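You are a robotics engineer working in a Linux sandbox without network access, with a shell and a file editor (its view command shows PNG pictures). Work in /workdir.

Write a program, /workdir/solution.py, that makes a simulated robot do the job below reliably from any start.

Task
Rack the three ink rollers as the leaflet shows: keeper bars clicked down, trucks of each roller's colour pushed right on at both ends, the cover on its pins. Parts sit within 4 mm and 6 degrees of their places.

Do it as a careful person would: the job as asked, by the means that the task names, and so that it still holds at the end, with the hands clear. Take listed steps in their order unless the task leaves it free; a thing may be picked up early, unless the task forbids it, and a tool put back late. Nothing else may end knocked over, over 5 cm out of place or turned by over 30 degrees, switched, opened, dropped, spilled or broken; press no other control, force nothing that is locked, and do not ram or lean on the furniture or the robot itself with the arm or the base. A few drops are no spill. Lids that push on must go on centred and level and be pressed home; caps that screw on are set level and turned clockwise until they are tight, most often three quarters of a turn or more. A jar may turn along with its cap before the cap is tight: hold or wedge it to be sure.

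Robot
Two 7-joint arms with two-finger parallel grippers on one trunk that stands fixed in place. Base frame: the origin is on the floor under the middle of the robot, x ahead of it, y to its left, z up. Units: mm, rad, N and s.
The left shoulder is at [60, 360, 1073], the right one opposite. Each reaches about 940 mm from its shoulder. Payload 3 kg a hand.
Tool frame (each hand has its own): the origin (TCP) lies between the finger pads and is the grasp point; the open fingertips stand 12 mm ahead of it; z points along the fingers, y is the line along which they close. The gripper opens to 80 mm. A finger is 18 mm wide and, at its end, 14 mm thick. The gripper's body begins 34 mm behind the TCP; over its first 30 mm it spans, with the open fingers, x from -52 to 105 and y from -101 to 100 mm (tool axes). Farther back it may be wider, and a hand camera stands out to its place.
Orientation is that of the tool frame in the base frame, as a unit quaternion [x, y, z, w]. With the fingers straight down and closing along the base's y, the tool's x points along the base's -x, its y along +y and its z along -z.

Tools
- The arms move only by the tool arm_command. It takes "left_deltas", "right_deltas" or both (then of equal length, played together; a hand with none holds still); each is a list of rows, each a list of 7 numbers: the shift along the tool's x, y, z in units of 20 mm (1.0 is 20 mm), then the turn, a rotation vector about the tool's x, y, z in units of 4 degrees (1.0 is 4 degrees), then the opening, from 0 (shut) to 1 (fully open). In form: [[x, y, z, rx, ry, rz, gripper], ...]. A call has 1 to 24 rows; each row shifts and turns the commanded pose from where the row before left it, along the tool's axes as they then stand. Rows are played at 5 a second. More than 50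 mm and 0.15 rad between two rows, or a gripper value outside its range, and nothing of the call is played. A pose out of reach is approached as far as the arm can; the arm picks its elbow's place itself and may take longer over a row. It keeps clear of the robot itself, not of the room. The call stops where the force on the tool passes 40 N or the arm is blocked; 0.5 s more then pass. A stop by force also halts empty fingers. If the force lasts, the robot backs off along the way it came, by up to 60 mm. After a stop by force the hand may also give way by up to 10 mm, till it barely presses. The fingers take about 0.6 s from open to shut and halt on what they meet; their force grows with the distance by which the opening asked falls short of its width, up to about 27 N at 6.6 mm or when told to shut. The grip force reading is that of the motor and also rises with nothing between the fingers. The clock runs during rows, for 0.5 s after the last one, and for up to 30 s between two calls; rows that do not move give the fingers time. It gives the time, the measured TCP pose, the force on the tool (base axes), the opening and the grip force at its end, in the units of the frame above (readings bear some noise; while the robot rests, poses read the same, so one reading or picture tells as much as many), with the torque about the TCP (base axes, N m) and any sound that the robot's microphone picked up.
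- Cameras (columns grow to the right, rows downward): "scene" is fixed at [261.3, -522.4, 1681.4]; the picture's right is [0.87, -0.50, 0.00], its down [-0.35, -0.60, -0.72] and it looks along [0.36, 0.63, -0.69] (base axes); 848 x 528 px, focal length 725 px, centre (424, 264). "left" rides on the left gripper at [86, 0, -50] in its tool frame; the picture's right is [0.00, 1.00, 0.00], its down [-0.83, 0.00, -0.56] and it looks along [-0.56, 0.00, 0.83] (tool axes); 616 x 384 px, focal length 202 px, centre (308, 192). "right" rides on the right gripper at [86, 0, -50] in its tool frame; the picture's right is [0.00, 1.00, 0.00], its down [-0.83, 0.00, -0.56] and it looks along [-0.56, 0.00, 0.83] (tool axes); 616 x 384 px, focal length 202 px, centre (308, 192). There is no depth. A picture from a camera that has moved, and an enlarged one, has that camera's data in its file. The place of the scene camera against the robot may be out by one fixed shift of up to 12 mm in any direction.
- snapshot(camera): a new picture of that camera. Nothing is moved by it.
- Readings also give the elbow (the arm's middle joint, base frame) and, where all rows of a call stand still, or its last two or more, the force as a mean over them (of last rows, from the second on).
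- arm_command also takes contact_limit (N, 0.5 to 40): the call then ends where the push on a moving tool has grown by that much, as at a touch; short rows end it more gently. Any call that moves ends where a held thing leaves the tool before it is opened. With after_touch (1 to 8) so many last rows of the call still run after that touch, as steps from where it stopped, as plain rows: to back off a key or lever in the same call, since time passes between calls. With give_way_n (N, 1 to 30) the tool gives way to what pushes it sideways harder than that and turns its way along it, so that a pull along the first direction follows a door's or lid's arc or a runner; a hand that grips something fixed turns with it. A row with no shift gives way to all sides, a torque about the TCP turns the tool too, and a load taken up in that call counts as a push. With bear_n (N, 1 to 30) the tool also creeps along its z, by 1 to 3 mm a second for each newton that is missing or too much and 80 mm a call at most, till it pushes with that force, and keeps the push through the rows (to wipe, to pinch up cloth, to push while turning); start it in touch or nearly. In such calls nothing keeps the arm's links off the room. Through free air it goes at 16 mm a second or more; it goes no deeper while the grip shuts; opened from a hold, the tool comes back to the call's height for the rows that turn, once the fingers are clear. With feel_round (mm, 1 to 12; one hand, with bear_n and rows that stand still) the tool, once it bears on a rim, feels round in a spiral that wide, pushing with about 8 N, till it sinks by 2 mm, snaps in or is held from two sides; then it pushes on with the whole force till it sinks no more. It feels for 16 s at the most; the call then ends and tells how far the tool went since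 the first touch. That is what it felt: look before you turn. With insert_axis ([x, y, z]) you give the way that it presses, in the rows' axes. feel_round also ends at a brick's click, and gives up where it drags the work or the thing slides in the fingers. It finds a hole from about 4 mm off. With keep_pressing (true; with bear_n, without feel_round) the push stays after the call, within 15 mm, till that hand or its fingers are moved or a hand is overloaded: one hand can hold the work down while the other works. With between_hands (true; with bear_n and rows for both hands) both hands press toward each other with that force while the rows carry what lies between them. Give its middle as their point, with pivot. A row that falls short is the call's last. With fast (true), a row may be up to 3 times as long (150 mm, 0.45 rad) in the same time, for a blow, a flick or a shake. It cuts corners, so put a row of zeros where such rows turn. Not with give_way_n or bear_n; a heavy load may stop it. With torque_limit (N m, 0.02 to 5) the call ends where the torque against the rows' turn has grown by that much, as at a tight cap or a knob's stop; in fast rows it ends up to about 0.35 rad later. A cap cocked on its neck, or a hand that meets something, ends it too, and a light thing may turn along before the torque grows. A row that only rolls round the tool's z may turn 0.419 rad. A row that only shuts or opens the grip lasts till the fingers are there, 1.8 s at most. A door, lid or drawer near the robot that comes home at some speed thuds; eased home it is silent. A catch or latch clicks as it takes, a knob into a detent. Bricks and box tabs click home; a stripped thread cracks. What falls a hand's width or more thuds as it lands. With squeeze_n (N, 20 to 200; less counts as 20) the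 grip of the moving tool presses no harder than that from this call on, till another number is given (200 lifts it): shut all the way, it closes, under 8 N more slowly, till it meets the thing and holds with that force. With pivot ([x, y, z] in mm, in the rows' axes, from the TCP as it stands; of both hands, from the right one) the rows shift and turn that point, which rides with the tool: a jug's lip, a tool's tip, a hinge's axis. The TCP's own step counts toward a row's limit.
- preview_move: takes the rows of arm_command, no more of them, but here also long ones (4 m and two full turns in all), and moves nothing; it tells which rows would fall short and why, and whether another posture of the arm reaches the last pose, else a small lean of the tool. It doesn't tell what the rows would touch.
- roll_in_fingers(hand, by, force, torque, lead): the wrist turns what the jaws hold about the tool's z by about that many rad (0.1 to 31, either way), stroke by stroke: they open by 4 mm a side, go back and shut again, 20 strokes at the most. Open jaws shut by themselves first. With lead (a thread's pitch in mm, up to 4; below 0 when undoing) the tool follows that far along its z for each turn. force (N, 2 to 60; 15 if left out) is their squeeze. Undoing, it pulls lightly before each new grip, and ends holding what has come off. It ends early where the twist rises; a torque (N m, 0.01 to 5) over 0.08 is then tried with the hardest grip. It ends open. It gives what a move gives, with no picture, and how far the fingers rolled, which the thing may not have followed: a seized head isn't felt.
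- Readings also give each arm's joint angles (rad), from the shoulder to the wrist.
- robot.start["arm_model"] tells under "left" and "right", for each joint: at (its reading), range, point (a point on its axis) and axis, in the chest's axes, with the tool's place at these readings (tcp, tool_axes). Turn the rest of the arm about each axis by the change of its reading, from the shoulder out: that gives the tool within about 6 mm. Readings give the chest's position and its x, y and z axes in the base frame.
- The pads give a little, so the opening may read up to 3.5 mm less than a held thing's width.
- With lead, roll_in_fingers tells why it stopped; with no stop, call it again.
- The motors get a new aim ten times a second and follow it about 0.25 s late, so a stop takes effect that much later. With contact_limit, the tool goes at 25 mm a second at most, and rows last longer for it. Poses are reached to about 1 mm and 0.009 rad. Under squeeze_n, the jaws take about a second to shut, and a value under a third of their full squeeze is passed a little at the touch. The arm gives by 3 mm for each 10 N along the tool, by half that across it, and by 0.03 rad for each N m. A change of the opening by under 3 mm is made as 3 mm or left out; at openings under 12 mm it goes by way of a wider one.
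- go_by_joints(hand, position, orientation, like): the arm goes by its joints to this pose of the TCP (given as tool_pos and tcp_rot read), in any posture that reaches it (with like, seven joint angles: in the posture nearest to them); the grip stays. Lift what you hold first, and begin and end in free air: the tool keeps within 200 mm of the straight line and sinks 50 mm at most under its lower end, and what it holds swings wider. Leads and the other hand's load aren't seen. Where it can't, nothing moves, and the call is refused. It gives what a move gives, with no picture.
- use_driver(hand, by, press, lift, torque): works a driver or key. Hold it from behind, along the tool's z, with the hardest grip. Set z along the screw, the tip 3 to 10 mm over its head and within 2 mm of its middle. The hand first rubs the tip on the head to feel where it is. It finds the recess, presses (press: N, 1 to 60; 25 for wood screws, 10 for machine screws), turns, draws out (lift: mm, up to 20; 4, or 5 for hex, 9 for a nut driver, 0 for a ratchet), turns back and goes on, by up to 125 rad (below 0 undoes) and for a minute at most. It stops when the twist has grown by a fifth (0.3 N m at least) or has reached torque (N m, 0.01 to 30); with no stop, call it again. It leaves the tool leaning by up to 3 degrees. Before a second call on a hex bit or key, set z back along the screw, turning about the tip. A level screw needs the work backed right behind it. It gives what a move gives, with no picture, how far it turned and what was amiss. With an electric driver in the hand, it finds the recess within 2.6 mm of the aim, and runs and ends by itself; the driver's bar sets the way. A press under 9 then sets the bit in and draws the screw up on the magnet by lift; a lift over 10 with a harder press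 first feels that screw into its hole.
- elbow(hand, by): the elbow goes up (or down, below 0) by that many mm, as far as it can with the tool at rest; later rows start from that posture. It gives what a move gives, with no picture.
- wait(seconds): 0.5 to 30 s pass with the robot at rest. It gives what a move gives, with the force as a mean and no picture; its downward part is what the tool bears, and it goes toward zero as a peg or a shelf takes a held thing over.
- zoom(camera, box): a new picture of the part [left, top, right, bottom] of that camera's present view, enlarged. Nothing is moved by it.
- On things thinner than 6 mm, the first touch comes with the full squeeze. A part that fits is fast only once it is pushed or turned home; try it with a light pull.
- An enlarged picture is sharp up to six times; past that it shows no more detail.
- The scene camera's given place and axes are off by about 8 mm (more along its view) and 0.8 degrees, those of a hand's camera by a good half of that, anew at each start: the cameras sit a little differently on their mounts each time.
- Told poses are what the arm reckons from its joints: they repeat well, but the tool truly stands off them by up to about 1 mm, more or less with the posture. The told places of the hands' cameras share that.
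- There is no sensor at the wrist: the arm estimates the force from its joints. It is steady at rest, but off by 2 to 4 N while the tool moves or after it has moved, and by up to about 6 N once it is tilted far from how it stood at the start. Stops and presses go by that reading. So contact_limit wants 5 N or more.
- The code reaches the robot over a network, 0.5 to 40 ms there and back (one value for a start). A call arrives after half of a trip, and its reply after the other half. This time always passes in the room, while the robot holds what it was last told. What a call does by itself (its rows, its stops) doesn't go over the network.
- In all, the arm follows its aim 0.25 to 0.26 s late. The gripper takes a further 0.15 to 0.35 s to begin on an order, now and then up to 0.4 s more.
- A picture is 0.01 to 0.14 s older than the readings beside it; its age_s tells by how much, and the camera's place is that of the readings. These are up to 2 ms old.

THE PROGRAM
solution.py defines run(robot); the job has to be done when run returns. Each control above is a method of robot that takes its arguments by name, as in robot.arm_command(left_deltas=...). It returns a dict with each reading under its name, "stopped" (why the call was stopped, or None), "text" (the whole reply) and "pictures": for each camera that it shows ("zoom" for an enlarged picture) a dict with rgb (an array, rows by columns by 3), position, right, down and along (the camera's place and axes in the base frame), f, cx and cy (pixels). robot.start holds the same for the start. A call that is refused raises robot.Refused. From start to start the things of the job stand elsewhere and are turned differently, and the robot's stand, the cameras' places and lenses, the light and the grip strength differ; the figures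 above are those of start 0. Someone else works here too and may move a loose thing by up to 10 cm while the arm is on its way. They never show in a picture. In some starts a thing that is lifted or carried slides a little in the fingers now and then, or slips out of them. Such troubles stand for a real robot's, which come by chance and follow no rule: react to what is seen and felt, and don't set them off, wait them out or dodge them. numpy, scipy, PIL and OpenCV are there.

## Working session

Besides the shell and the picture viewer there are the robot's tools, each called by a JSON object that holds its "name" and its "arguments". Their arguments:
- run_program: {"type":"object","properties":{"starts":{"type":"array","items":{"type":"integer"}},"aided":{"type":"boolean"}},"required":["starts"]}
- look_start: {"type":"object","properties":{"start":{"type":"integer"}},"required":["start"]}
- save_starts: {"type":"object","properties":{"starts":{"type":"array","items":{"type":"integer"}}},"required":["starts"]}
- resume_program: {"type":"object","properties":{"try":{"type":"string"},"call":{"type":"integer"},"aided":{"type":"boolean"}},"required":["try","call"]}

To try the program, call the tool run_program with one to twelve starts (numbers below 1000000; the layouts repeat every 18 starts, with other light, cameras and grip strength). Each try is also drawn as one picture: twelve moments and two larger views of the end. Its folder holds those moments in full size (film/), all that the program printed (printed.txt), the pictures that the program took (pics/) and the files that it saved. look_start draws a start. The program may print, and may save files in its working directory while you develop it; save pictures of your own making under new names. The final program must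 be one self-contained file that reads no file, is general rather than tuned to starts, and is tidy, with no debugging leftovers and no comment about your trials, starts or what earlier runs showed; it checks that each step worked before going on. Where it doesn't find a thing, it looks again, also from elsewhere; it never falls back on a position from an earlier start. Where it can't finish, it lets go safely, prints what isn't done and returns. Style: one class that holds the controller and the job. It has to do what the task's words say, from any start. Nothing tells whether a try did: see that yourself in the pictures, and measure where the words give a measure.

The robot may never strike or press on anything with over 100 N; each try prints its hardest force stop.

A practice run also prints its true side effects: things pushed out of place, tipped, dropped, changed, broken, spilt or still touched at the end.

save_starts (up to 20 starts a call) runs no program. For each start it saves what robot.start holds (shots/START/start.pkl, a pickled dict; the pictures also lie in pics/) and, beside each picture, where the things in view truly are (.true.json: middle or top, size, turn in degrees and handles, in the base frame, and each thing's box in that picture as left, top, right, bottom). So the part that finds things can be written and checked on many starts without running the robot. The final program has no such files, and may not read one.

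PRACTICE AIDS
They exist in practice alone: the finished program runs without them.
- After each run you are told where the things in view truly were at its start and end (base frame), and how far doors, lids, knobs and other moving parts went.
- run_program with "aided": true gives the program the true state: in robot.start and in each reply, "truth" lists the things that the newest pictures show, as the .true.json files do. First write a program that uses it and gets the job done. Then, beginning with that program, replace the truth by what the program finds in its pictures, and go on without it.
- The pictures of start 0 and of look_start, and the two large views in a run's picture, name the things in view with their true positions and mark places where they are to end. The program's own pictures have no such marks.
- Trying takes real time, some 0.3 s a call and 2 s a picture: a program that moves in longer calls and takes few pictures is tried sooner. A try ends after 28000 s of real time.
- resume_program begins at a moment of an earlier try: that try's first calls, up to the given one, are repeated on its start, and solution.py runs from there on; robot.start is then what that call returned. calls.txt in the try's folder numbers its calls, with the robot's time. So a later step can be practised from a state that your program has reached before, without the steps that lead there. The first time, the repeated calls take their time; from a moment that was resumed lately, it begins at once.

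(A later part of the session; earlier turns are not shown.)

```bash
cd /workdir && sed -n 1,330p src/c_class.py
```

```text
class RollerJob:
    """The controller of both arms, and the job that it does with them."""

    def __init__(self, robot):
        self.robot, self.reading = robot, robot.start
        self.aim = {hand: self.tool(hand) for hand in HANDS}
        self.opening = dict.fromkeys(HANDS, 80.0)
        self.mount = dict.fromkeys(HANDS, MOUNT)
        self.grey = {}
        model = robot.start["arm_model"]
        self.shoulder = {hand: np.add(robot.start["chest position"], model[hand]["point"][0]) for hand in HANDS}
        self.mid_roll = {hand: np.degrees(np.mean(model[hand]["range"][6])) * np.sign(model[hand]["axis"][6][2])
                         for hand in HANDS}
        self.things, self.rack, self.board, self.held, self.rack_lost = [], None, None, None, 0
        self.tasks, self.clues, self.mislaid, self.shunned, self.sounds = [], [], [], [], []

    # ------------------------------------------------------------ moving

    def tool(self, hand):
        pose = shift(*self.reading[hand + "_tool_pos"])
        pose[:3, :3] = Rotation.from_quat(self.reading[hand + "_tcp_rot"]).as_matrix()
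        return pose

    def gap(self, hand):
        return self.reading[hand + "_finger_gap"]

    def rows(self, hand, poses):
        moves = [inv(last) @ pose for last, pose in zip([self.aim[hand]] + poses, poses)]
        return [[*map(float, move[:3, 3] / 20), *map(float, rotation_of(move) / 4), self.opening[hand] / 80]
                for move in moves]

    def play(self, hand, poses, **options):
        """Take the hand through these poses, one a row. Returns why it stopped early, if it did."""
        stop = None
        while poses and not stop:
            batch, poses = poses[:24], poses[24:]
            self.reading = self.robot.arm_command(**{hand + "_deltas": self.rows(hand, batch)}, **options)
            self.sounds.append(str(self.reading.get("heard") or ""))
            if "pop" in self.sounds[-1]:
                self.unseat("bar")
            stop = self.reading["stopped"]
            self.aim[hand] = self.tool(hand) if stop else batch[-1]
        held = self.held
        if held and held.hand == hand:
            held.pose = self.tool(hand) @ held.grip
            if abs(self.gap(hand) - held.width + 1) > 3:
                self.lose(held)
                raise RuntimeError(f"the {held.kind} slipped out of the fingers")
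        return stop

    def follow(self, hand, poses):
        """Move through free air, and come to rest at the last pose."""
        stop = self.play(hand, poses + poses[-1:])
        if not stop and distance(self.tool(hand), poses[-1]) > 2.5:
            self.correct(hand, poses[-1], 1.0)
        if stop or distance(self.tool(hand), poses[-1]) > 5:
            self.aim[hand] = self.tool(hand)
            self.shunned.append((hand, poses[-1]))
            raise RuntimeError(f"the {hand} hand didn't get where it was sent ({stop or 'out of reach'})")

    def correct(self, hand, pose, gain):
        now = self.tool(hand)
        error = np.r_[pose[:3, 3] - now[:3, 3], rotation_of(pose @ inv(now))]
        return self.play(hand, steps(self.aim[hand], nudged(self.aim[hand], gain * error), 20) + [
            nudged(self.aim[hand], gain * error)])

    def line_up(self, hand, pose, span=20.0):
        """Go straight to the pose, and trim until points this far out along the tool's y are true."""
        self.follow(hand, steps(self.aim[hand], pose, 12))
        ends = [(0, span, 0), (0, -span, 0)]
        for trial in range(7):
            if norm(carry(self.tool(hand), ends) - carry(pose, ends), axis=1).max() < 0.45 + 0.06 * trial:
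                break
            self.correct(hand, pose, 0.7)

    def push(self, hand, way, length, limit, step):
        """Go straight on in steps of this size, till the way is done or the push has grown by the limit."""
        return self.play(hand, steps(self.aim[hand], shift(*way * length) @ self.aim[hand], step), contact_limit=limit)

    def set_fingers(self, hand, opening):
        """Open or shut the fingers, and once more if that has pushed the hand aside."""
        self.opening[hand] = opening
        if self.play(hand, [self.aim[hand]] * 3):
            self.play(hand, [self.aim[hand]] * 3)

    def wrist(self, hand, pose):
        """The middle of the wrist when the tool is at this pose."""
        flange = carry(pose, (0, 0, -207))
        inward = self.shoulder[hand] - flange
        inward -= (inward @ pose[:3, 2]) * pose[:3, 2]
        return flange + 88 * inward / norm(inward)

    def heading(self, hand, pose):
        """The tool's turn about the vertical, counted as the last joint winds, and how far that is off its middle."""
        upright = inv(turn(*lean(pose))) @ pose
        outward = pose[:3, 3] - self.shoulder[hand]
        middle = np.degrees(np.arctan2(outward[1], outward[0])) + self.mid_roll[hand]
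        off = (np.degrees(np.arctan2(-upright[1, 0], -upright[0, 0])) - middle + 180) % 360 - 180
        return middle + off, off

    def strain(self, hand, pose):
        """A cost for the arm's being at this pose, which is infinite out of reach."""
        stretch, tilt = norm(self.wrist(hand, pose) - self.shoulder[hand]), angle(-UP, pose[:3, 2])
        twist = abs(self.heading(hand, pose)[1])
        if not 230 < stretch < 710 or tilt > 47 or twist > 150 - tilt / 3:
            return np.inf
        failures = sum(other == hand and close(pose, bad, 70, 7) for other, bad in self.shunned)
        return tilt / 4 + max(0.0, stretch - 670) / 5 + max(0.0, twist - 125) / 5 + 25 * failures

    def raised(self, pose):
        """The pose, lifted to where the hand and its load pass over everything."""
        base = self.rack.pose[2, 3] if self.rack else BENCH
        return shift(z=max(0.0, base + 140 + angle(-UP, pose[:3, 2]) - pose[2, 3])) @ pose

    def skimming(self, pose):
        """The pose, lifted only so far that the hand and its load are well clear: what slips then hasn't far to fall."""
        part, high = self.held, self.raised(pose)
        points = np.vstack([hand_skin(part.width)[0][::5], surface(part.body, part.grip, 12)])
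        pose = shift(z=max(0.0, self.board.pose[2, 3] + 55 - carry(pose, points)[:, 2].min())) @ pose
        while pose[2, 3] < high[2, 3] and clearance(without(self.things, part), carry(pose, points), 20) < 20:
            pose = shift(z=8) @ pose
        return pose

    def detour(self, start, end):
        """The shortest way between two points that keeps a load from passing over the open rack, if there is one."""
        def open_to(way):
            points = carry(inv(self.rack.pose), np.vstack([np.linspace(a, b, 40) for a, b in zip(way, way[1:])]))
            return np.abs(points[:, :2]).max(1).min() > 100

        posts = carry(self.rack.pose, list(product((-140, 125), (-140, 140), [start[2] - self.rack.pose[2, 3]])))
        ways = [np.array([start, *via, end]) for count in range(3) for via in permutations(posts, count)]
        return min(filter(open_to, ways), key=lambda way: norm(np.diff(way, axis=0), axis=1).sum(), default=ways[0])

    def route(self, hand, start, end, step):
        """Up, across with the wrist turning the way that its joint allows, and down."""
        if close(start, end, 32, 21):
            return steps(start, end, step)
        way = np.array([start[:3, 3], end[:3, 3]])
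        way = self.detour(*way) if self.held else way
        marks = np.r_[0, np.cumsum(norm(np.diff(way, axis=0), axis=1) + 1e-6)]
        first, last = (np.r_[lean(pose), self.heading(hand, pose)[0]] for pose in (start, end))
        count = int(max(marks[-1], 5.5 * (norm(last[:3] - first[:3]) + abs(last[3] - first[3]))) / step) + 1
        across = []
        for share in np.linspace(0, 1, count + 1):
            *leaning, heading = first + share * (last - first)
            place = [np.interp(share * marks[-1], marks, values) for values in way.T]
            pose = shift(*place) @ turn(*leaning) @ turn(z=heading) @ DOWN
            across.append(self.skimming(pose) if self.held else self.raised(pose))
        heights = maximum_filter1d([pose[2, 3] for pose in across], 3)
        across = [shift(z=height - pose[2, 3]) @ pose for pose, height in zip(across, heights)]
        return [pose for leg in zip([start] + across, across + [end]) for pose in steps(*leg, 1.1 * step)]

    def travel(self, hand, pose):
        """Bring the hand to the pose, with the other one out of its way."""
        other = HANDS[hand == "left"]
        if distance(self.aim[other], PARK[other]) > 20:
            self.park(other)
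        self.unwind(hand)
        self.follow(hand, self.route(hand, self.aim[hand], pose, 30 if self.held else 44))

    def park(self, hand):
        self.unwind(hand)
        self.follow(hand, self.route(hand, self.aim[hand], PARK[hand], 44))

    def unwind(self, hand):
        """If the shoulder's joints have wound up against each other, sort them out where the upper arm is upright."""
        first, _, third = self.reading[hand + "_joint angles"][:3]
        if first * third < 0 and min(abs(first), abs(third)) > 1.2:
            place = [515.0, 360.0 if hand == "left" else -360.0, BENCH + 170]
            self.play(hand, self.route(hand, self.aim[hand], shift(*place) @ DOWN, 30))
            with suppress(self.robot.Refused):
                self.reading = self.robot.elbow(hand=hand, by=200)
                self.reading = self.robot.go_by_joints(hand=hand, position=place, orientation=[0, 1, 0, 0],
                                                       like=list(self.robot.start[hand + "_joint angles"]))
            self.aim[hand] = self.tool(hand)

    def reaches(self, hand, poses):
        """Whether the robot itself finds all the way through these poses in reach."""
        path = [self.aim[hand]]
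        for pose in poses:
            legs = self.route(hand, path[-1], pose, 44)
            path += [legs[i] for i in np.unique(np.linspace(0, len(legs) - 1, 7).round().astype(int))[1:]] or legs
        try:
            return "every row is in reach" in self.robot.preview_move(
                **{hand + "_deltas": self.rows(hand, path[1:])})["text"]
        except self.robot.Refused:
            return False

    # ------------------------------------------------------------ measuring

    def look(self, hand, points=None):
        """A picture by the hand's camera, enlarged on these points."""
        tool, box = self.tool(hand), np.array([[0, 0], [616, 384]])
        if points is not None:
            lens = self.robot.start["pictures"][hand]
            spots = pixels(Record(f=lens["f"], centre=np.array([lens["cx"], lens["cy"]])),
                           carry(inv(tool @ self.mount[hand]), points))
            box = np.array([np.clip(spots.min(0), 0, box[1] - 60), np.clip(spots.max(0), 60, box[1])])
        picture = self.robot.zoom(camera=hand, box=[int(round(edge)) for edge in box.ravel()])["pictures"]["zoom"]
        return make_view(picture, hand, tool, self.gap(hand))

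    def camera(self, view):
        return view.tool @ self.mount[view.hand]

    def project(self, view, points):
        return pixels(view, carry(inv(self.camera(view)), points))

    def cast(self, view, spot, height):
        """The point at this height that a pixel shows."""
        camera = self.camera(view)
        ray = camera[:3, :3] @ np.r_[(spot - view.centre) / view.f, 1]
        return camera[:3, 3] + ray * (height - camera[2, 3]) / min(ray[2], -0.05)

    def hidden(self, view, points, thing=None):
        """Which of the points are out of the picture, or behind something other than the thing."""
        camera, spots = self.camera(view), self.project(view, points)
        out = (carry(inv(camera), points)[:, 2] < 10) | (spots < 3).any(1) | (spots > view.limits - 4).any(1)
        for other in [view.fingers] + [t for t in self.things if t.kind not in ("cover", "board") and t is not thing]:
            back, margin = inv(other.pose), 1.2 if other is view.fingers else -0.8
            out[~out] = hides(other.body, carry(back, points[~out]), carry(back, camera[:3, 3]), margin)
        return out

    def trace(self, view, thing, pose):
        """The thing's edges in the picture, and how far they move as the thing or the camera does."""
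        camera, edges = self.camera(view), thing.body.edges
        if thing is not view.fingers:
            eye = carry(inv(pose), camera[:3, 3])
            edges = outline(thing.body, eye)
            edges = edges[~hides(thing.body, edges[:, :3], eye, -0.35) | (thing.kind == "cover") & (edges[:, 2] < 4)]
            edges = edges[~self.hidden(view, carry(pose, edges[:, :3]), thing)]
        relative, back = inv(camera) @ pose, camera[:3, :3].T
        points = carry(relative, edges[:, :3])
        planes = np.cross(points, edges[:, 3:] @ relative[:3, :3].T)
        planes /= norm(planes[:, :2], axis=1, keepdims=True) + 1e-9
        slopes = view.f * planes / points[:, 2:]
        levers = np.radians(np.cross(points - relative[:3, 3], slopes))
        return Record(view=view, spots=pixels(view, points), normals=planes[:, :2],
                      by_thing=np.hstack([slopes @ back, levers @ back]) * (thing is not view.fingers),
                      by_camera=-np.hstack([slopes, np.radians(np.cross(points, slopes))]))

    def fit(self, sights, pose, unsure, play=(0,) * 6, rounds=(1, 0.5, 0.25)):
        """Fit a pose to (view, thing) pairs. Returns it with a score (0 to 1) for the edges that are seen there.

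        The score is low where few edges are seen, or none of those that fix the pose in some direction.
        `unsure` is the doubt about the pose, and `play` how far the camera may be off on its mount.
        Random draws find the neighbourhood in the given rounds, then least squares settle it.
        """
        hand, free = sights[0][0].hand, np.r_[unsure.any(0), play] > 0
        mount, change = self.mount[hand], np.zeros(12)
        for index, size in enumerate((*rounds, 0.4, 0.25, 0.12, 0.06, 0.03)):
            now = nudged(pose, unsure @ change[:6])
            traces = [self.trace(view, thing, view.tool if thing is view.fingers else now) for view, thing in sights]
            traces = [t for t in traces if len(t.spots)]
            if sum(len(t.spots) for t in traces) < 12:
                return pose, 0.0
            slopes = np.vstack([np.hstack([t.by_thing @ unsure, t.by_camera * play]) for t in traces])
            widths = norm(slopes, axis=1) * size
            reach = int(min(2.5 * np.median(widths), 120)) + 4
            profiles = [edge_profiles(t.view, t.spots, t.normals, reach) for t in traces]
            offsets, contrast = profiles[0][0], np.vstack([profile for _, profile in profiles])
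            if index < len(rounds):
                merit = maximum_filter1d(np.sqrt(np.clip(contrast - 1.5, 0, 9)), 2 * int(np.median(widths) / 3) + 1)
                draws = size * np.hstack([DRAWS, DRAWS]) * free
                cells = np.clip(np.rint(2 * (slopes @ draws.T + reach)).astype(int), 0, 4 * reach)
                votes = np.take_along_axis(merit, cells, 1).mean(0)
                change += draws[(votes - 0.01 * ((change + draws) ** 2).sum(1)).argmax()]
            else:
                width = np.clip(widths / 2, 1.5, None)
                found, peak = nearest_edges(offsets, contrast, width)
                step = np.zeros(12)
                for _ in range(4):
                    trust = np.minimum(peak / 12, 1) / (1 + (2.5 * (found - slopes @ step) / width) ** 2)
                    step = np.linalg.solve(slopes.T * trust @ slopes + np.eye(12), slopes.T * trust @ found - change)
                change += step
            self.mount[hand] = mount @ nudged(np.eye(4), change[6:] * play)
        scale = np.median([norm(t.by_camera[:, :3], axis=1).mean() for t in traces])
        seen = (contrast_along(traces, found) < peak / 2) & (np.abs(found - slopes @ step) < np.clip(scale / 4, 1, 2))
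        weakest = eigh(*(rows.T @ rows + np.eye(6) for rows in (slopes[seen, :6], slopes[:, :6])))[0][0]
        return nudged(pose, unsure @ change[:6]), np.sqrt(seen.mean() * min(weakest, seen.mean()))

    def best_fit(self, sights, starts, unsure, enough=SURE, trust=lambda pose: 1.0):
        """The best fit from several starting poses, each score being weighed by the trust in its pose."""
        best = starts[0], 0.0
        for start in starts:
            pose, score = self.fit(sights, start, unsure)
            if score > best[1]:
                best = max(best, (pose, score * trust(pose)), key=lambda result: result[1])
            if best[1] > enough:
                break
        return best

    def scan(self, view, poses):
        """The few among very many poses at which the picture best shows the top of the rack, with what is in it."""
        bodies = [(SHAPES["rack"], np.eye(4))] + [(task.thing.body, task.seat) for task in self.tasks if task.thing]
        outlines = [(outline(body, 1e4 * UP), seat) for body, seat in bodies]
        edges = np.vstack([np.c_[carry(seat, own[:, :3]), own[:, 3:] @ seat[:3, :3].T] for own, seat in outlines])
        for body, seat in bodies:
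            edges = edges[~hides(body, carry(inv(seat), edges[:, :3]), 1e4 * UP, -0.35) & (edges[:, 5] == 0)]
        tones, merits = cv2.GaussianBlur(view.tones, (0, 0), 1.2), []
        for batch in np.array_split(inv(self.camera(view)) @ poses, len(poses) // 500 + 1):
            spots, ahead = (pixels(view, points @ batch[:, :3, :3].transpose(0, 2, 1) + batch[:, None, :3, 3])
                            for points in (edges[:, :3], edges[:, :3] + edges[:, 3:]))
            along = 1.5 * (ahead - spots) / norm(ahead - spots, axis=2, keepdims=True)
            across, lengthwise = (np.sqrt(np.minimum(norm(sample(tones, spots + way) - sample(tones, spots - way), axis=2), 25))
                                  for way in (along[..., ::-1] * (-1, 1), along))
            merits += list(((across - lengthwise) * ((spots > 0) & (spots < view.limits)).all(2)).mean(1))
        best = []
        for index in np.argsort(merits)[:-300:-1]:
            if all(distance(poses[index], other) > 15 for other in best):
                best.append(poses[index])
        return best[:6]

    # ------------------------------------------------------------ finding

    def silhouette(self, view, pose, point_sets):
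        return [self.project(view, carry(pose, points)) for points in point_sets]

    def ground(self, point):
        """The height of the board or, beside it, of the table."""
        x, y, _ = carry(inv(self.board.pose), point)
        return self.board.pose[2, 3] - (0 if abs(x) < 155 and abs(y) < 390 else 12)

    def tops(self, view, spot, kind):
        """The heights that something seen at this pixel may rest on. There are none beyond the table."""
        def seen_on(thing, height):
            return carry(inv(thing.pose), self.cast(view, spot, thing.pose[2, 3] + height))[:2]

        base, (x, y) = self.board.pose[2, 3], seen_on(self.board, 20)
```

```bash
cd /workdir && sed -n 331,630p src/c_class.py
```

```text
        if not (-390 < x < 260 and abs(y) < 620):
            return []
        if kind == "roller" and abs(x) < 50 and 184 < y < 364:
            return [base + 7]
        on_cover = [cover.pose[2, 3] + 3 for cover in self.loose("cover", "black")
                    if kind != "cover" and (np.abs(seen_on(cover, 13)) < (80, 95)).all()]
        on_rails = [base + 7.5] if kind in ("roller", "cover") else []
        on_rack = [base + height for height in ((82,) if kind == "cover" else (12, 45, 70))
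                   if np.abs(seen_on(self.rack, height + 10)).max() < 100]
        return (on_cover or [self.ground(self.cast(view, spot, base + 10))] + on_rails) + on_rack

    def marked(self, view, thing, pose):
        """How plainly (0 to 1) the thing's marks show at this pose."""
        if thing.body.marks is None:
            return 1.0
        first, second = (carry(pose, points) for points in thing.body.marks)
        seen = ~self.hidden(view, first, thing) & ~self.hidden(view, second, thing)
        if seen.sum() < 4 or pose[2, 2] < -0.5:
            return 0.7
        first, second = (sample(view.tones, self.project(view, points[seen])[None])[0] for points in (first, second))
        usual = np.median(first - second, 0)
        return min(1.0, np.mean((first - second) @ usual > 5 * norm(usual)) / 0.8)

    def sunk(self, thing, pose):
        """Whether the thing would be inside the rack, the board or the table at this pose."""
        points = carry(pose, thing.body.edges[:, :3])
        return clearance([self.rack], points, 0) < -3.5 or gaps(GROUND, carry(inv(self.board.pose), points)).min() < -5

    def guesses(self, view, thing, evidence, blob, top):
        """For each group of resting poses on this top, the one whose silhouette best matches the patch."""
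        rows, columns = np.nonzero(blob)
        spot, middle = np.array([columns.mean(), rows.mean()]), np.vstack(thing.body.painted).mean(0)

        def resting(rest, pixel):
            centre = carry(rest, middle)
            return shift(*self.cast(view, pixel, top + centre[2]) - centre) @ rest

        rough = resting(RESTS[thing.kind][0][0], spot)
        depth = (inv(self.camera(view)) @ rough)[2, 3]
        area = fill(blob.shape, self.silhouette(view, rough, thing.body.painted)).sum()
        if not 30 < depth < 700 or not 0.25 * area < len(rows) < (2.4 if thing.kind == "truck" else 5) * area:
            return []
        zoom, margin = min(1.0, depth / view.f), 25 * view.f / depth
        low = np.maximum([columns.min() - margin, rows.min() - margin], 0).astype(int)
        window = cv2.resize(evidence[low[1]:int(rows.max() + margin), low[0]:int(columns.max() + margin)],
                            None, fx=zoom, fy=zoom, interpolation=cv2.INTER_AREA)

        def match(rest):
            pixel, outlines = spot, self.silhouette(view, resting(rest, spot), thing.body.painted)
            for _ in range(3):
                pixel = pixel + 0.65 * (spot - centroid(np.vstack(outlines)))
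                outlines = self.silhouette(view, resting(rest, pixel), thing.body.painted)
            if np.ptp(np.vstack(outlines), axis=0).max() * zoom > 600:
                return 0.0, rough
            score, offset = best_match(window, [(spots - low + 0.5) * zoom - 0.5 for spots in outlines], 3)
            return score, resting(rest, pixel + offset / zoom)

        return [max(map(match, group), key=lambda guess: guess[0]) for group in RESTS[thing.kind]]

    def track(self, view, thing, guesses):
        """Fit a resting thing near the best of these (merit, pose) guesses. Returns the pose with its score."""
        eye, body = self.camera(view)[:3, 3], thing.body
        slides = (0, 6, -6, 12, -12, 18, -18) if thing.kind in ("roller", "bar") else (0,)

        def trust(pose):
            in_sight = 1 - self.hidden(view, carry(pose, body.edges[:, :3]), thing).mean()
            return min(1.0, 2 * in_sight) * self.marked(view, thing, pose) * (not self.sunk(thing, pose))

        def tilted(pose, tilt):
            """The pose, tilted with its foot on the same top and its middle at the same place in the picture."""
            middle, moved = carry(pose, body.centres[0]), nudged(pose, np.r_[0, 0, 0, tilt])
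            moved[:3, 3] += middle - carry(moved, body.centres[0])
            rise = carry(pose, body.points)[:, 2].min() - carry(moved, body.points)[:, 2].min()
            return shift(*(middle - eye) / (middle - eye)[2] * rise) @ moved

        def flat(pose):
            return [pose @ shift(y=slide) for slide in slides]

        def leaning(pose):
            axes = [np.cross(pose[:3, 1], UP)] + [pose[:3, 1]] * (thing.kind == "cover")
            return [tilted(pose, tilt * axis) @ shift(y=slide)
                    for slide in slides[:3] for tilt in (0, 8, -8, 16, -16, 24, -24, 32, -32) for axis in axes]

        def best_of(starts, spread):
            fits = []
            for merit, pose in guesses:
                unsure, sight = doubt(spread), pose[:3, 3] - eye
                unsure[:3, 2] = sight / sight[2] * unsure[2, 2]
                fitted, score = self.best_fit([(view, thing)], starts(pose), unsure, trust=trust)
                fits.append(((merit + score) * (score > LEAST[thing.kind]), score, fitted))
            return max(fits, key=lambda fit: fit[:2])[:0:-1]

        best, score = best_of(flat, SPREADS[thing.kind])
        expected = thing.pose is not None or self.missing(thing.kind, thing.colour) > 0
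        if score < SURE and expected and thing.kind != "truck":
            other = best_of(leaning, (3, 3, 10, 4, 4, 3))
            if other[1] > max(FAIR, score + 0.1):
                return other
        return best, score

    def identify(self, view, thing, evidence, blob):
        """The pose of the thing that best explains a patch of its colour, if any does."""
        likely = []
        for rank, top in enumerate(self.tops(view, np.argwhere(blob).mean(0)[::-1], thing.kind)):
            guesses = self.guesses(view, thing, evidence, blob, top)
            least = max([0.7] + [match - 0.25 for match, _ in guesses])
            likely += [(match / 2 - 0.03 * rank, pose) for match, pose in guesses if match > least]
        pose, score = self.track(view, thing, likely) if likely else (None, 0)
        return pose if score > LEAST[thing.kind] else None

    def find(self, view, parts):
        """Add to the known things all others of these kinds and colours that the picture shows whole."""
        paints, size, found = paint_map(view, self.grey[view.hand]), view.rgb.shape[:2], []
        fingers = [corners(solid) for solid in finger_solids(view.gap)]

        def filled(things):
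            """The pixels that the fingers and these things fill."""
            outlines = self.silhouette(view, view.tool, fingers)
            for thing in things:
                ahead = carry(inv(self.camera(view)) @ thing.pose, thing.body.points)[:, 2] > 0
                if ahead.any() and thing.kind not in ("rack", "board"):
                    outlines += self.silhouette(view, thing.pose, thing.body.painted)
            return cv2.dilate(fill(size, outlines), np.ones((5, 5))) > 0

        for kind, colour in parts:
            untried = np.ones(size, bool)
            while True:
                unexplained = (paints == colour) & ~filled(t for t in self.things if t.colour in (colour, "pale"))
                count, labels, stats, _ = cv2.connectedComponentsWithStats(
                    cv2.morphologyEx((unexplained & untried).astype(np.uint8), cv2.MORPH_OPEN, np.ones((3, 3))))
                if count < 2 or stats[1:, 4].max() < 60:
                    break
                blob, thing = labels == 1 + stats[1:, 4].argmax(), make_thing(kind, colour, None)
                if not (blob[[0, -1]].any() or blob[:, [0, -1]].any()):
                    evidence = np.where(unexplained, 1, filled(self.things) - 1.0).astype(np.float32)
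                    thing.pose = self.identify(view, thing, evidence, blob)
                if thing.pose is not None:
                    found.append(thing)
                    self.things.append(thing)
                    self.clues = [clue for clue in self.clues if norm(clue - thing.pose[:3, 3]) > 30]
                if thing.pose is None or not (filled([thing]) & blob).any():
                    untried &= ~blob
        return found

    def forget(self, thing):
        self.things = without(self.things, thing)

    def lose(self, thing):
        """Note that the thing is no longer where it was thought to be."""
        self.forget(thing)
        self.clues.insert(0, thing.pose[:3, 3])
        self.mislaid.append(thing)
        self.held = None if self.held is thing else self.held

    def unseat(self, kind):
        """Count the seated parts of this kind as loose again, so that they are pushed home once more."""
        for task in self.tasks:
            if task.kind == kind and task.thing:
                task.thing.state, task.thing, task.done = "loose", None, False

    def contradicts(self, view, paints, thing):
        """Whether the picture shows, from near by, that the thing isn't where it is thought to be."""
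        centre = thing.body.centres[0]
        points = carry(thing.pose, centre + 0.65 * (skin(thing.body.solids[0], 5) - centre))
        seen = ~self.hidden(view, points, thing)
        columns, rows = np.rint(self.project(view, points[seen])).astype(int).T
        shown = paints[rows, columns]
        if seen.mean() < 0.5 or distance(thing.pose, self.camera(view)) > 240 or np.mean(shown == thing.colour) > 0.55:
            return False
        return np.isin(shown, ("red", "blue")).mean() > 0.7 or self.track(view, thing, [(0, thing.pose)])[1] < FAIR

    def refresh(self, view):
        """Drop the loose things that the picture contradicts, and add those that are new in it."""
        paints = paint_map(view, self.grey[view.hand])
        for thing in list(self.things):
            if thing.state == "loose" and self.contradicts(view, paints, thing):
                self.lose(thing)
        return self.find(view, [part for part in PARTS if self.missing(*part) or self.loose(*part)])

    def missing(self, kind, colour):
        """How many parts of this kind and colour are still wanted, beyond those that are known."""
        wanted = sum((task.kind, task.colour, task.thing) == (kind, colour, None) for task in self.tasks)
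        return wanted - len(self.loose(kind, colour))

    def loose(self, kind, colour):
        return [t for t in self.things if (t.kind, t.colour, t.state) == (kind, colour, "loose")]

    def within_reach(self, hand, pose):
        """The pose, drawn toward the shoulder and turned till the arm is at ease in it."""
        inward = (self.shoulder[hand] - pose[:3, 3]) * (1, 1, 0)
        poses = (shift(*inward / norm(inward) * back) @ pose @ turn(z=twist)
                 for twist in (0, 30, -30, 60, -60) for back in range(0, 400, 20))
        ease = 3 + angle(-UP, pose[:3, 2]) / 4
        return next((near for near in poses if self.strain(hand, near) < ease), PARK[hand])

    def survey(self, point, yaw=0.0):
        """Look down on the point with the nearer hand, and note the loose parts round it."""
        hand, height = HANDS[int(point[1] < 0)], self.board.pose[2, 3]
        self.opening[hand] = 80.0
        self.travel(hand, self.within_reach(
            hand, shift(*point[:2], height + 240) @ turn(z=yaw if hand == "right" else -yaw) @ DOWN))
        self.refresh(self.look(hand, cube((*point[:2], height + 10), (165, 165, 20))))

    def search(self, kind, colour):
        """Look for a missing part where things were last lost, then all over the board and round it."""
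        places, missing = carry(self.board.pose, [(x, y, 0) for x, y in SWEEP]), self.missing(kind, colour)
        for yaw, point in [*product((0, 90, -90), self.clues[:3]), *product((0, 80), places)]:
            if 0 < missing <= self.missing(kind, colour):
                self.survey(point, yaw)

    # ------------------------------------------------------------ getting ready

    def find_rack(self):
        """Look for the rack from high up, at one place after another. Returns the view that shows it."""
        self.opening["left"], rack = 80.0, make_thing("rack", "pale", None, "fixed")
        for x, y in LOOKOUTS:
            self.travel("left", shift(x, y, BENCH + 300) @ DOWN)
            view = self.look("left")
            places = np.array(around(shift(x + 70, y, BENCH), (180, 240), 6))
            for yaw, height in product(sorted(range(-30, 31, 5), key=abs), (0, -25, 25)):
                starts = self.scan(view, shift(z=height) @ places @ turn(z=yaw))
                rack.pose, score = self.best_fit([(view, rack)], starts, doubt((8, 8, 10, 0.3, 0.3, 2)))
                if score > 0.42:
                    self.things, self.rack = [rack], rack
                    return view
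        raise RuntimeError("the rack isn't to be seen")

    def look_at_rack(self, hand):
        return self.look(hand, carry(self.rack.pose, cube((0, 0, 40), (112, 122, 42))))

    def calibrate(self, hand):
        """Measure how the hand's camera sits, from its fingers and from several sides of the rack."""
        sights, fingers = [], []
        for x, y, z, yaw, self.opening[hand] in STATIONS[hand]:
            self.travel(hand, self.within_reach(hand, self.rack.pose @ shift(x, y, z) @ turn(z=yaw) @ DOWN))
            sights.append((self.look_at_rack(hand), self.rack))
            if len(fingers) < 2:
                view = self.look(hand, carry(self.tool(hand), cube((0, 0, 2), (16, self.gap(hand) / 2 + 28, 18))))
                fingers.append((view, view.fingers))
        mounts = []
        for guess in sorted(product(range(-16, 17, 4), range(-12, 13, 4), range(-14, 15, 7)), key=norm):
            self.mount[hand] = MOUNT @ shift(*guess)
            mounts.append((self.fit(fingers, np.eye(4), doubt(0), (2, 2, 3, 0.1, 0.1, 0.3))[1], self.mount[hand]))
            if mounts[-1][0] > 0.7:
                break
        self.mount[hand] = max(mounts, key=lambda result: result[0])[1]
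        starts = [shift(z=z) @ pose for pose in around(self.rack.pose, (20, 20), 10) for z in (0, -10, 10)]
        pose, score = self.best_fit(sights[:1], starts, doubt((5, 5, 4, 0.3, 0.3, 2)), 0.55)
        for _ in range(2):
            pose, score = self.fit(sights + fingers, pose, doubt((3, 3, 3, 0.1, 0.1, 0.5)),
                                   (1.5, 1.5, 1.5, 0.7, 0.7, 0.7), ())
        if min(self.fit([sight], pose, doubt(0), rounds=())[1] for sight in sights) < 0.5:
            raise RuntimeError(f"the {hand} camera's views of the rack don't agree")
        self.rack.pose = shift(*pose[:3, 3]) @ turn(z=rotation_of(pose)[2])

    def find_board(self, view):
        board = make_thing("board", "grey", None, "fixed")
        board.pose, score = self.best_fit([(view, board)], around(self.rack.pose @ shift(45), (100, 100), 20),
                                          doubt((8, 8, 0.5, 0.1, 0.1, 2)), 0.7)
        if score < 0.5:
            raise RuntimeError("the board isn't to be seen")
        self.board = board
        self.things.append(board)

    def learn_grey(self, view):
        """Note how the board looks to this camera."""
        points = carry(self.board.pose, list(product(range(-140, 141, 10), range(-370, 371, 10), [0])))
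        spots = self.project(view, points[~self.hidden(view, points, self.board)])
        self.grey[view.hand] = shade(sample(view.rgb, spots[None]), 65, 85)

    def read_leaflet(self):
        """The rollers' colours from front to rear, as the leaflet's second step draws them."""
        leaflet = make_thing("leaflet", "pale", None, "fixed")
        usual = self.board.pose @ shift(177, -25, -6)
        for back, side in ((0, 0), (60, 60), (60, -60)):
            self.travel("left", self.within_reach("left", usual @ shift(-222 - back, side, 346) @ DOWN @ turn(y=-35)))
            view = self.look("left", carry(usual, [(x, y, z) for x, z in ((-25, -15), (170, 280)) for y in (-300, 300)]))
            starts = [pose @ turn(y=-60) for pose in around(usual, (20, 140), 20)]
            leaflet.pose, score = self.best_fit([(view, leaflet)], starts, doubt((8, 12, 3, 0.2, 3, 1.5)), 0.8)
            panel = carry(leaflet.pose, list(product(range(165, 246), range(95), [0])))
            order = ink_order(sample(view.rgb, self.project(view, panel).reshape(81, 95, 2)))
            if score > 0.6 and order:
                self.things.append(leaflet)
                return order
        raise RuntimeError("the leaflet can't be read")

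    def get_ready(self):
        """Find the rack, the board and the leaflet, and measure both cameras."""
        self.things = []
        view = self.find_rack()
        self.calibrate("left")
        self.find_board(view)
        self.learn_grey(view)
        order = self.read_leaflet()
        self.calibrate("right")
        self.learn_grey(self.look("right"))
        self.tasks = task_list(order)
```

```bash
cd /workdir && sed -n 1,270p src/d_job.py
```

```text
    # ------------------------------------------------------------ planning

    def room(self, hand, pose, grip, obstacles, part=None):
        """How much spare room (up to 3 mm) the hand has on its way to a grasp. The fingers may touch the part."""
        skin_points, wanted = hand_skin(grip.opening)
        wanted, least = np.r_[wanted, 70.0], 3.0
        on_ground = np.where(wanted < 2, -1.0, wanted)
        for back in (0, 12, 30, 60):
            tool = backed(pose @ grip.pose, back)
            points = np.vstack([carry(tool, skin_points), self.wrist(hand, tool)])
            least = min(least, (points[:, 2] - on_ground).min() - self.board.pose[2, 3] + 12)
            for thing in obstacles:
                if least <= GRAZE:
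                    return least
                local, margin = carry(inv(thing.pose), points), on_ground if thing is self.board else wanted
                near = np.maximum(thing.body.low - local, local - thing.body.high).max(1) < margin + 3
                near &= wanted > 2 * (thing is part)
                least = (gaps(thing.body, local[near]) - margin[near]).min(initial=least)
        return least

    def easiest(self, hand, grip, choices, budget, obstacles, part=None):
        """The cheapest of these (cost, pose) choices for a part that the hand can get to with this grasp."""
        def cost_of(cost, pose):
            tool = pose @ grip.pose
            change = distance(tool, self.aim[hand]) / 300 + norm(rotation_of(inv(tool) @ self.aim[hand])) / 60
            return cost + self.strain(hand, tool) + change * (part is not None), pose

        best = budget, None
        for cost, pose in sorted((cost_of(*choice) for choice in choices), key=lambda choice: choice[0]):
            spare = self.room(hand, pose, grip, obstacles, part) if cost < best[0] else GRAZE
            cost += (3 - spare) ** 2 + 60 * (spare < 0)
            if spare > GRAZE and cost < best[0]:
                best = cost, pose
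        return best

    def plan(self, parts, goals, final, obstacles, best=Record(cost=np.inf)):
        """The easiest way to take one of the parts to one of the (cost, pose) goals, if it beats the best so far."""
        least = min((cost for cost, _ in goals), default=np.inf)
        for grip, part, hand in product(sorted(GRASPS[parts[0].kind], key=lambda g: g.cost), parts, HANDS):
            if grip.final or not final:
                starts = [(grip.cost, pose) for pose in twins(part.kind, part.pose) if grip.cost + least < best.cost]
                cost, start = self.easiest(hand, grip, starts, best.cost - least, obstacles, part)
                if start is not None:
                    cost, goal = self.easiest(hand, grip, [(cost + c, g) for c, g in goals], best.cost,
                                              without(obstacles, part))
                    if goal is not None:
                        best = Record(cost=cost, part=part, hand=hand, grasp=grip, start=start, goal=goal, final=final)
        return best

    def seats(self, task):
        seat = self.rack.pose @ task.seat
        return [(0, pose) for pose in (spun if task.kind == "truck" else twins)(task.kind, seat)]

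    def rests(self, parts):
        """Poses in which such a part can be put down at the free places in front of the board, with their costs."""
        body, poses = parts[0].body, []
        others = np.vstack([carry(thing.pose, skin(block(thing.body.low, thing.body.high), 20))
                            for thing in self.things if thing.kind != "board" and (thing is not parts[0] or parts[1:])]
                           + self.clues)
        for rank, spot in enumerate(SPOTS.get(parts[0].kind, SPOTS["other"])):
            for cost, rest in PUTS[parts[0].kind]:
                points = carry(rest, body.points)
                place = self.board.pose @ shift(*spot, -12 - points[:, 2].min())
                if (np.abs(carry(inv(place), others)) - np.abs(points).max(0))[:, :2].max(1).min() > 55:
                    poses.append((15 + cost + rank, place @ rest))
        return poses

    def make_way(self, part, depth):
        """A plan that takes something away which keeps the hand from the part."""
        fixed = [thing for thing in self.things if thing.state != "loose" or thing is part]
        alone, plan = self.plan([part], self.rests([part]), False, fixed), Record(cost=np.inf)
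        for other in without(self.things, part) if alone.cost < np.inf else []:
            if plan.cost == np.inf and other.state == "loose" and self.room(alone.hand, alone.start, alone.grasp, [other]) <= 0:
                plan = self.plan([other], self.rests([other]), False, self.things)
                plan = self.make_way(other, depth - 1) if plan.cost == np.inf and depth else plan
        return plan

    def in_the_way(self, task):
        """The loose thing that keeps the task's part or the hand from the seat, if one does."""
        points = np.vstack([surface(SHAPES[task.kind], self.rack.pose @ shift(*-out * task.way) @ task.seat)
                            for out in range(0, ENTRY[task.kind][0] + 1, 4)])
        shut = all(self.easiest(hand, grip, self.seats(task), np.inf, self.things)[1] is None
                   for grip, hand in product(GRASPS[task.kind], HANDS) if grip.final)
        near = [(clearance([thing], points, 100), thing) for thing in self.things if thing.state == "loose"]
        gap, nearest = min(near, key=lambda pair: pair[0], default=(100, None))
        return [nearest] if gap < (100 if shut else 2) else []

    def entered(self, part, task):
        """Whether a loose part already sits on the last stretch of the way into the task's seat."""
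        pose = inv(self.rack.pose) @ part.pose
        offset, (ahead, narrows) = task.seat[:3, 3] - pose[:3, 3], ENTRY[task.kind]
        return (norm(np.cross(offset, task.way)) < 2.5 and offset @ task.way < ahead - narrows + 1
                and norm(np.cross(pose[:3, 1], task.seat[:3, 1])) < 0.08)

    def fingertips(self, part, way, length):
        """A way for shut fingertips to shove the part along: from behind it or else bearing on its top."""
        others, points = without(self.things, part), surface(part.body, part.pose)
        core, side = carry(part.pose, corners(part.body.solids[0])), np.cross(UP, way)
        middle, offsets = core.mean(0) * (1, 1, 0), points - core.mean(0)
        tail = middle + way * (offsets[np.abs(offsets @ side) < 16] @ way).min() + (points[:, 2].min() + 4) * UP
        top = middle + core[:, 2].max() * UP + 22 * part.pose[:3, 1] * (part.kind == "bar" and part.pose[2, 2] > 0.7)
        behind = [(tail - way * back + side * aside, length + back - 12, False)
                  for aside in (0, 7, -7, 17, -17) for back in (25, 60, 100, 140)]
        heading, yaws = np.degrees(np.arctan2(way[1], way[0])), sorted(range(0, 360, 15), key=lambda yaw: yaw % 90 > 0)
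        for (spot, stroke, on_top), yaw, tips, hand in product(behind[:12] + [(top, length, True)] + behind[12:],
                                                               yaws, SHUT_TIPS, HANDS):
            pose = shift(*spot) @ turn(z=heading + yaw)
            tool = pose @ tips.pose
            if (all(self.strain(hand, shift(*way * step) @ tool) < 20 for step in (0, stroke))
                    and self.room(hand, pose, tips, self.things, part if on_top else None) > 0
                    and all(clearance(others, carry(tool, hand_skin(0)[0]) + way * step, 1) > 0
                            for step in np.linspace(0, stroke, 12))):
                return Record(hand=hand, tool=tool, stroke=way * stroke, on_top=on_top)
        return None

    def plan_shove(self, part):
        """The shortest shove that takes the part to where it can be grasped, if there is one."""
        others, points = without(self.things, part), surface(part.body, part.pose)
        axis = (part if part.kind in ("roller", "bar") else self.rack).pose[:3, 1] * (1, 1, 0)
        contact = clearance(others, points, 0) - 1
        for length, yaw in product((25, 50, 80, 110, 140), (90, 0, 180, 270)):
            way = carry(turn(z=yaw), axis / norm(axis))
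            moved = make_thing(part.kind, part.colour, shift(*way * (length - 10)) @ part.pose)
            if (clearance(others, np.vstack([points + way * step for step in range(0, length, 4)]), 0) > contact
                    and self.plan([moved], self.rests([part]), False, others + [moved]).cost < np.inf):
                shove = self.fingertips(part, way, length)
                if shove:
                    return shove
        return None

    def choose(self, parts, task):
        """A plan that takes one of the parts to the task's seat, or to where it's easier to get at, or frees it."""
        seats = self.seats(task) if task and (task.kind, task.colour) == (parts[0].kind, parts[0].colour) else []
        rests = [(cost + (6 * (task.tries - 1) if seats else 0), pose) for cost, pose in self.rests(parts)]
        plan = self.plan(parts, rests, False, self.things, self.plan(parts, seats, True, self.things))
        for part in parts:
            plan = self.make_way(part, 2) if plan.cost == np.inf else plan
        if plan.cost == np.inf:
            shove = next(filter(None, map(self.plan_shove, parts)), None)
            if shove:
                self.shove(shove)
            for part in parts:
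                self.lose(part)
            raise RuntimeError(f"there is no clear way to take the {parts[0].kind}")
        return plan

    def awkward(self):
        """A bar that lies on its side, or a small part that a filled rack would keep the hands from, if there is one."""
        filled = self.things + [make_thing(task.kind, task.colour, self.rack.pose @ task.seat) for task in self.tasks[:-1]]
        for part in self.things:
            if part.state == "loose" and part.kind in ("bar", "truck"):
                lying = part.kind == "bar" and part.pose[2, 2] < 0.7
                if lying or self.plan([part], self.rests([part]), False, filled, Record(cost=45)).cost == 45:
                    return [part]
        return []

    # ------------------------------------------------------------ handling

    def vantage(self, hand, part, hover):
        """The hover pose or, if the part is hidden from there, one that looks down on it from another side."""
        points = carry(part.pose, part.body.edges[:, :3])
        above = [shift(*part.pose[:3, 3]) @ turn(z=yaw) @ DOWN @ shift(-50, 0, -130) for yaw in range(0, 360, 45)]
        for pose in [hover] + sorted(above, key=lambda pose: norm(rotation_of(inv(hover) @ pose))):
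            view = make_view(self.robot.start["pictures"][hand], hand, pose, self.opening[hand])
            if self.strain(hand, pose) < np.inf and self.hidden(view, points, part).mean() < 0.4:
                return pose
        return hover

    def look_closely(self, hand, part):
        """Measure the part from just above it. Returns it, or None if it isn't there any more."""
        view = self.look(hand, bounds(part.body, part.pose, 22))
        pose, score = self.track(view, part, [(0, part.pose)])
        if score > FAIR:
            part.pose = pose
        else:
            self.forget(part)
        self.refresh(view)
        for found in sorted(self.loose(part.kind, part.colour), key=lambda other: distance(other.pose, part.pose)):
            if distance(found.pose, part.pose) < 20:
                return found
        self.lose(part)
        return None

    def approach(self, parts, task):
        """Bring a hand over one of the parts. Returns a plan that a close look and the robot's reach confirm."""
        plan = self.choose(parts, task)
        for looks in range(4):
            hand, hover = plan.hand, backed(plan.start @ plan.grasp.pose, 60)
            self.opening[hand] = 60.0
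            self.travel(hand, self.vantage(hand, plan.part, hover))
            part = self.look_closely(hand, plan.part)
            if part is None:
                self.shunned.append((hand, hover))
                raise RuntimeError(f"the {plan.part.kind} isn't where it was")
            start = min(twins(part.kind, part.pose), key=lambda pose: norm(rotation_of(inv(pose) @ plan.start)))
            spare = self.room(hand, start, plan.grasp, self.things, part)
            if looks and close(start, plan.start, 5, 10) and spare > GRAZE:
                plan.part, plan.start = part, start
            else:
                plan = self.choose([part], task)
            tools = [pose @ plan.grasp.pose for pose in (plan.start, plan.goal)]
            if plan.hand == hand and plan.part is part and close(backed(tools[0], 60), hover, 20, 20):
                if self.reaches(hand, tools):
                    return plan
                self.shunned.append((hand, tools[self.reaches(hand, tools[:1])]))
                plan = self.choose([part], task)
        raise RuntimeError(f"no way to take the {plan.part.kind} held up")

    def pinch(self, hand, part, pose, grip):
        """Bring the open fingers round the part, which lies at this pose, and shut them."""
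        tool, aside = pose @ grip.pose, shift(*pose[:3, 2] * grip.snug)
        self.opening[hand] = grip.opening
        self.follow(hand, self.route(hand, self.aim[hand], backed(aside @ tool, 50), 20))
        self.line_up(hand, backed(aside @ tool, 30))
        way = tool[:3, 3] - backed(tool, 1)[:3, 3]
        if self.push(hand, way, 30, 8, 3) and distance(self.tool(hand), aside @ tool) > 4:
            self.shunned.append((hand, tool))
            raise RuntimeError(f"the fingers met something on the way to the {part.kind}")
        if grip.snug:
            self.push(hand, -pose[:3, 2], grip.snug + 0.7, 6, 1)
        self.set_fingers(hand, 0.0)
        if abs(self.gap(hand) - grip.width + 1) > 2.5:
            self.set_fingers(hand, grip.opening)
            raise RuntimeError(f"the fingers didn't get hold of the {part.kind}")
        part.state, part.hand, part.width, part.setbacks = "held", hand, grip.width, 0
        part.grasp, part.grip = grip, inv(grip.pose)
        self.held = part

    def shove(self, plan):
        """Bring the shut fingertips behind a part or on to its top, move it along, and leave it."""
        hand, tool = plan.hand, plan.tool
        self.opening[hand] = 0.0
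        self.travel(hand, backed(tool, 50))
        self.line_up(hand, backed(tool, 30))
        touch = self.push(hand, tool[:3, 3] - backed(tool, 1)[:3, 3], 30 + 8 * plan.on_top, 6, 1.5)
        if bool(touch) == plan.on_top and distance(self.tool(hand), tool) < 5:
            stroke = steps(self.aim[hand], shift(*plan.stroke) @ self.aim[hand], 5)
            if plan.on_top:
                self.play(hand, stroke, bear_n=5, insert_axis=(-tool[2, :3]).tolist())
            else:
                self.play(hand, stroke, contact_limit=12)
                self.play(hand, steps(self.aim[hand], tool, 12))
        self.play(hand, steps(self.aim[hand], backed(self.aim[hand], 12), 2))

    def way_out(self):
        """The least level shift after which the held part and the hand can go straight up."""
        part, others = self.held, without(self.things, self.held)
        points = np.vstack([surface(part.body, part.pose), carry(self.aim[part.hand], hand_skin(part.width)[0][::3])])
        contact = clearance(others, points, 0) - 1
        for aside in (pose[:3, 3] for pose in around(np.eye(4), (48, 48), 8)):
            path = np.vstack([np.linspace(0 * aside, aside, 6), aside + np.outer(range(4, 80, 4), UP)])
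            if all(clearance(others, points + step + 2 * UP, 0) > contact for step in path):
                return aside
        return np.zeros(3)

    def take(self, plan):
        """Pinch the part and lift it, drawing it out first from under whatever is above it."""
        hand = plan.hand
        self.pinch(hand, plan.part, plan.start, plan.grasp)
        aside = self.way_out()
        for move in (2 * UP, aside, 23 * UP) if aside.any() else (25 * UP,):
            if self.push(hand, move / norm(move), norm(move), 18, 5):
                self.release(0)
                raise RuntimeError(f"the {plan.part.kind} is caught on something")

    def release(self, back):
        part, self.held = self.held, None
        part.state = "loose"
        self.set_fingers(part.hand, part.grasp.opening)
```

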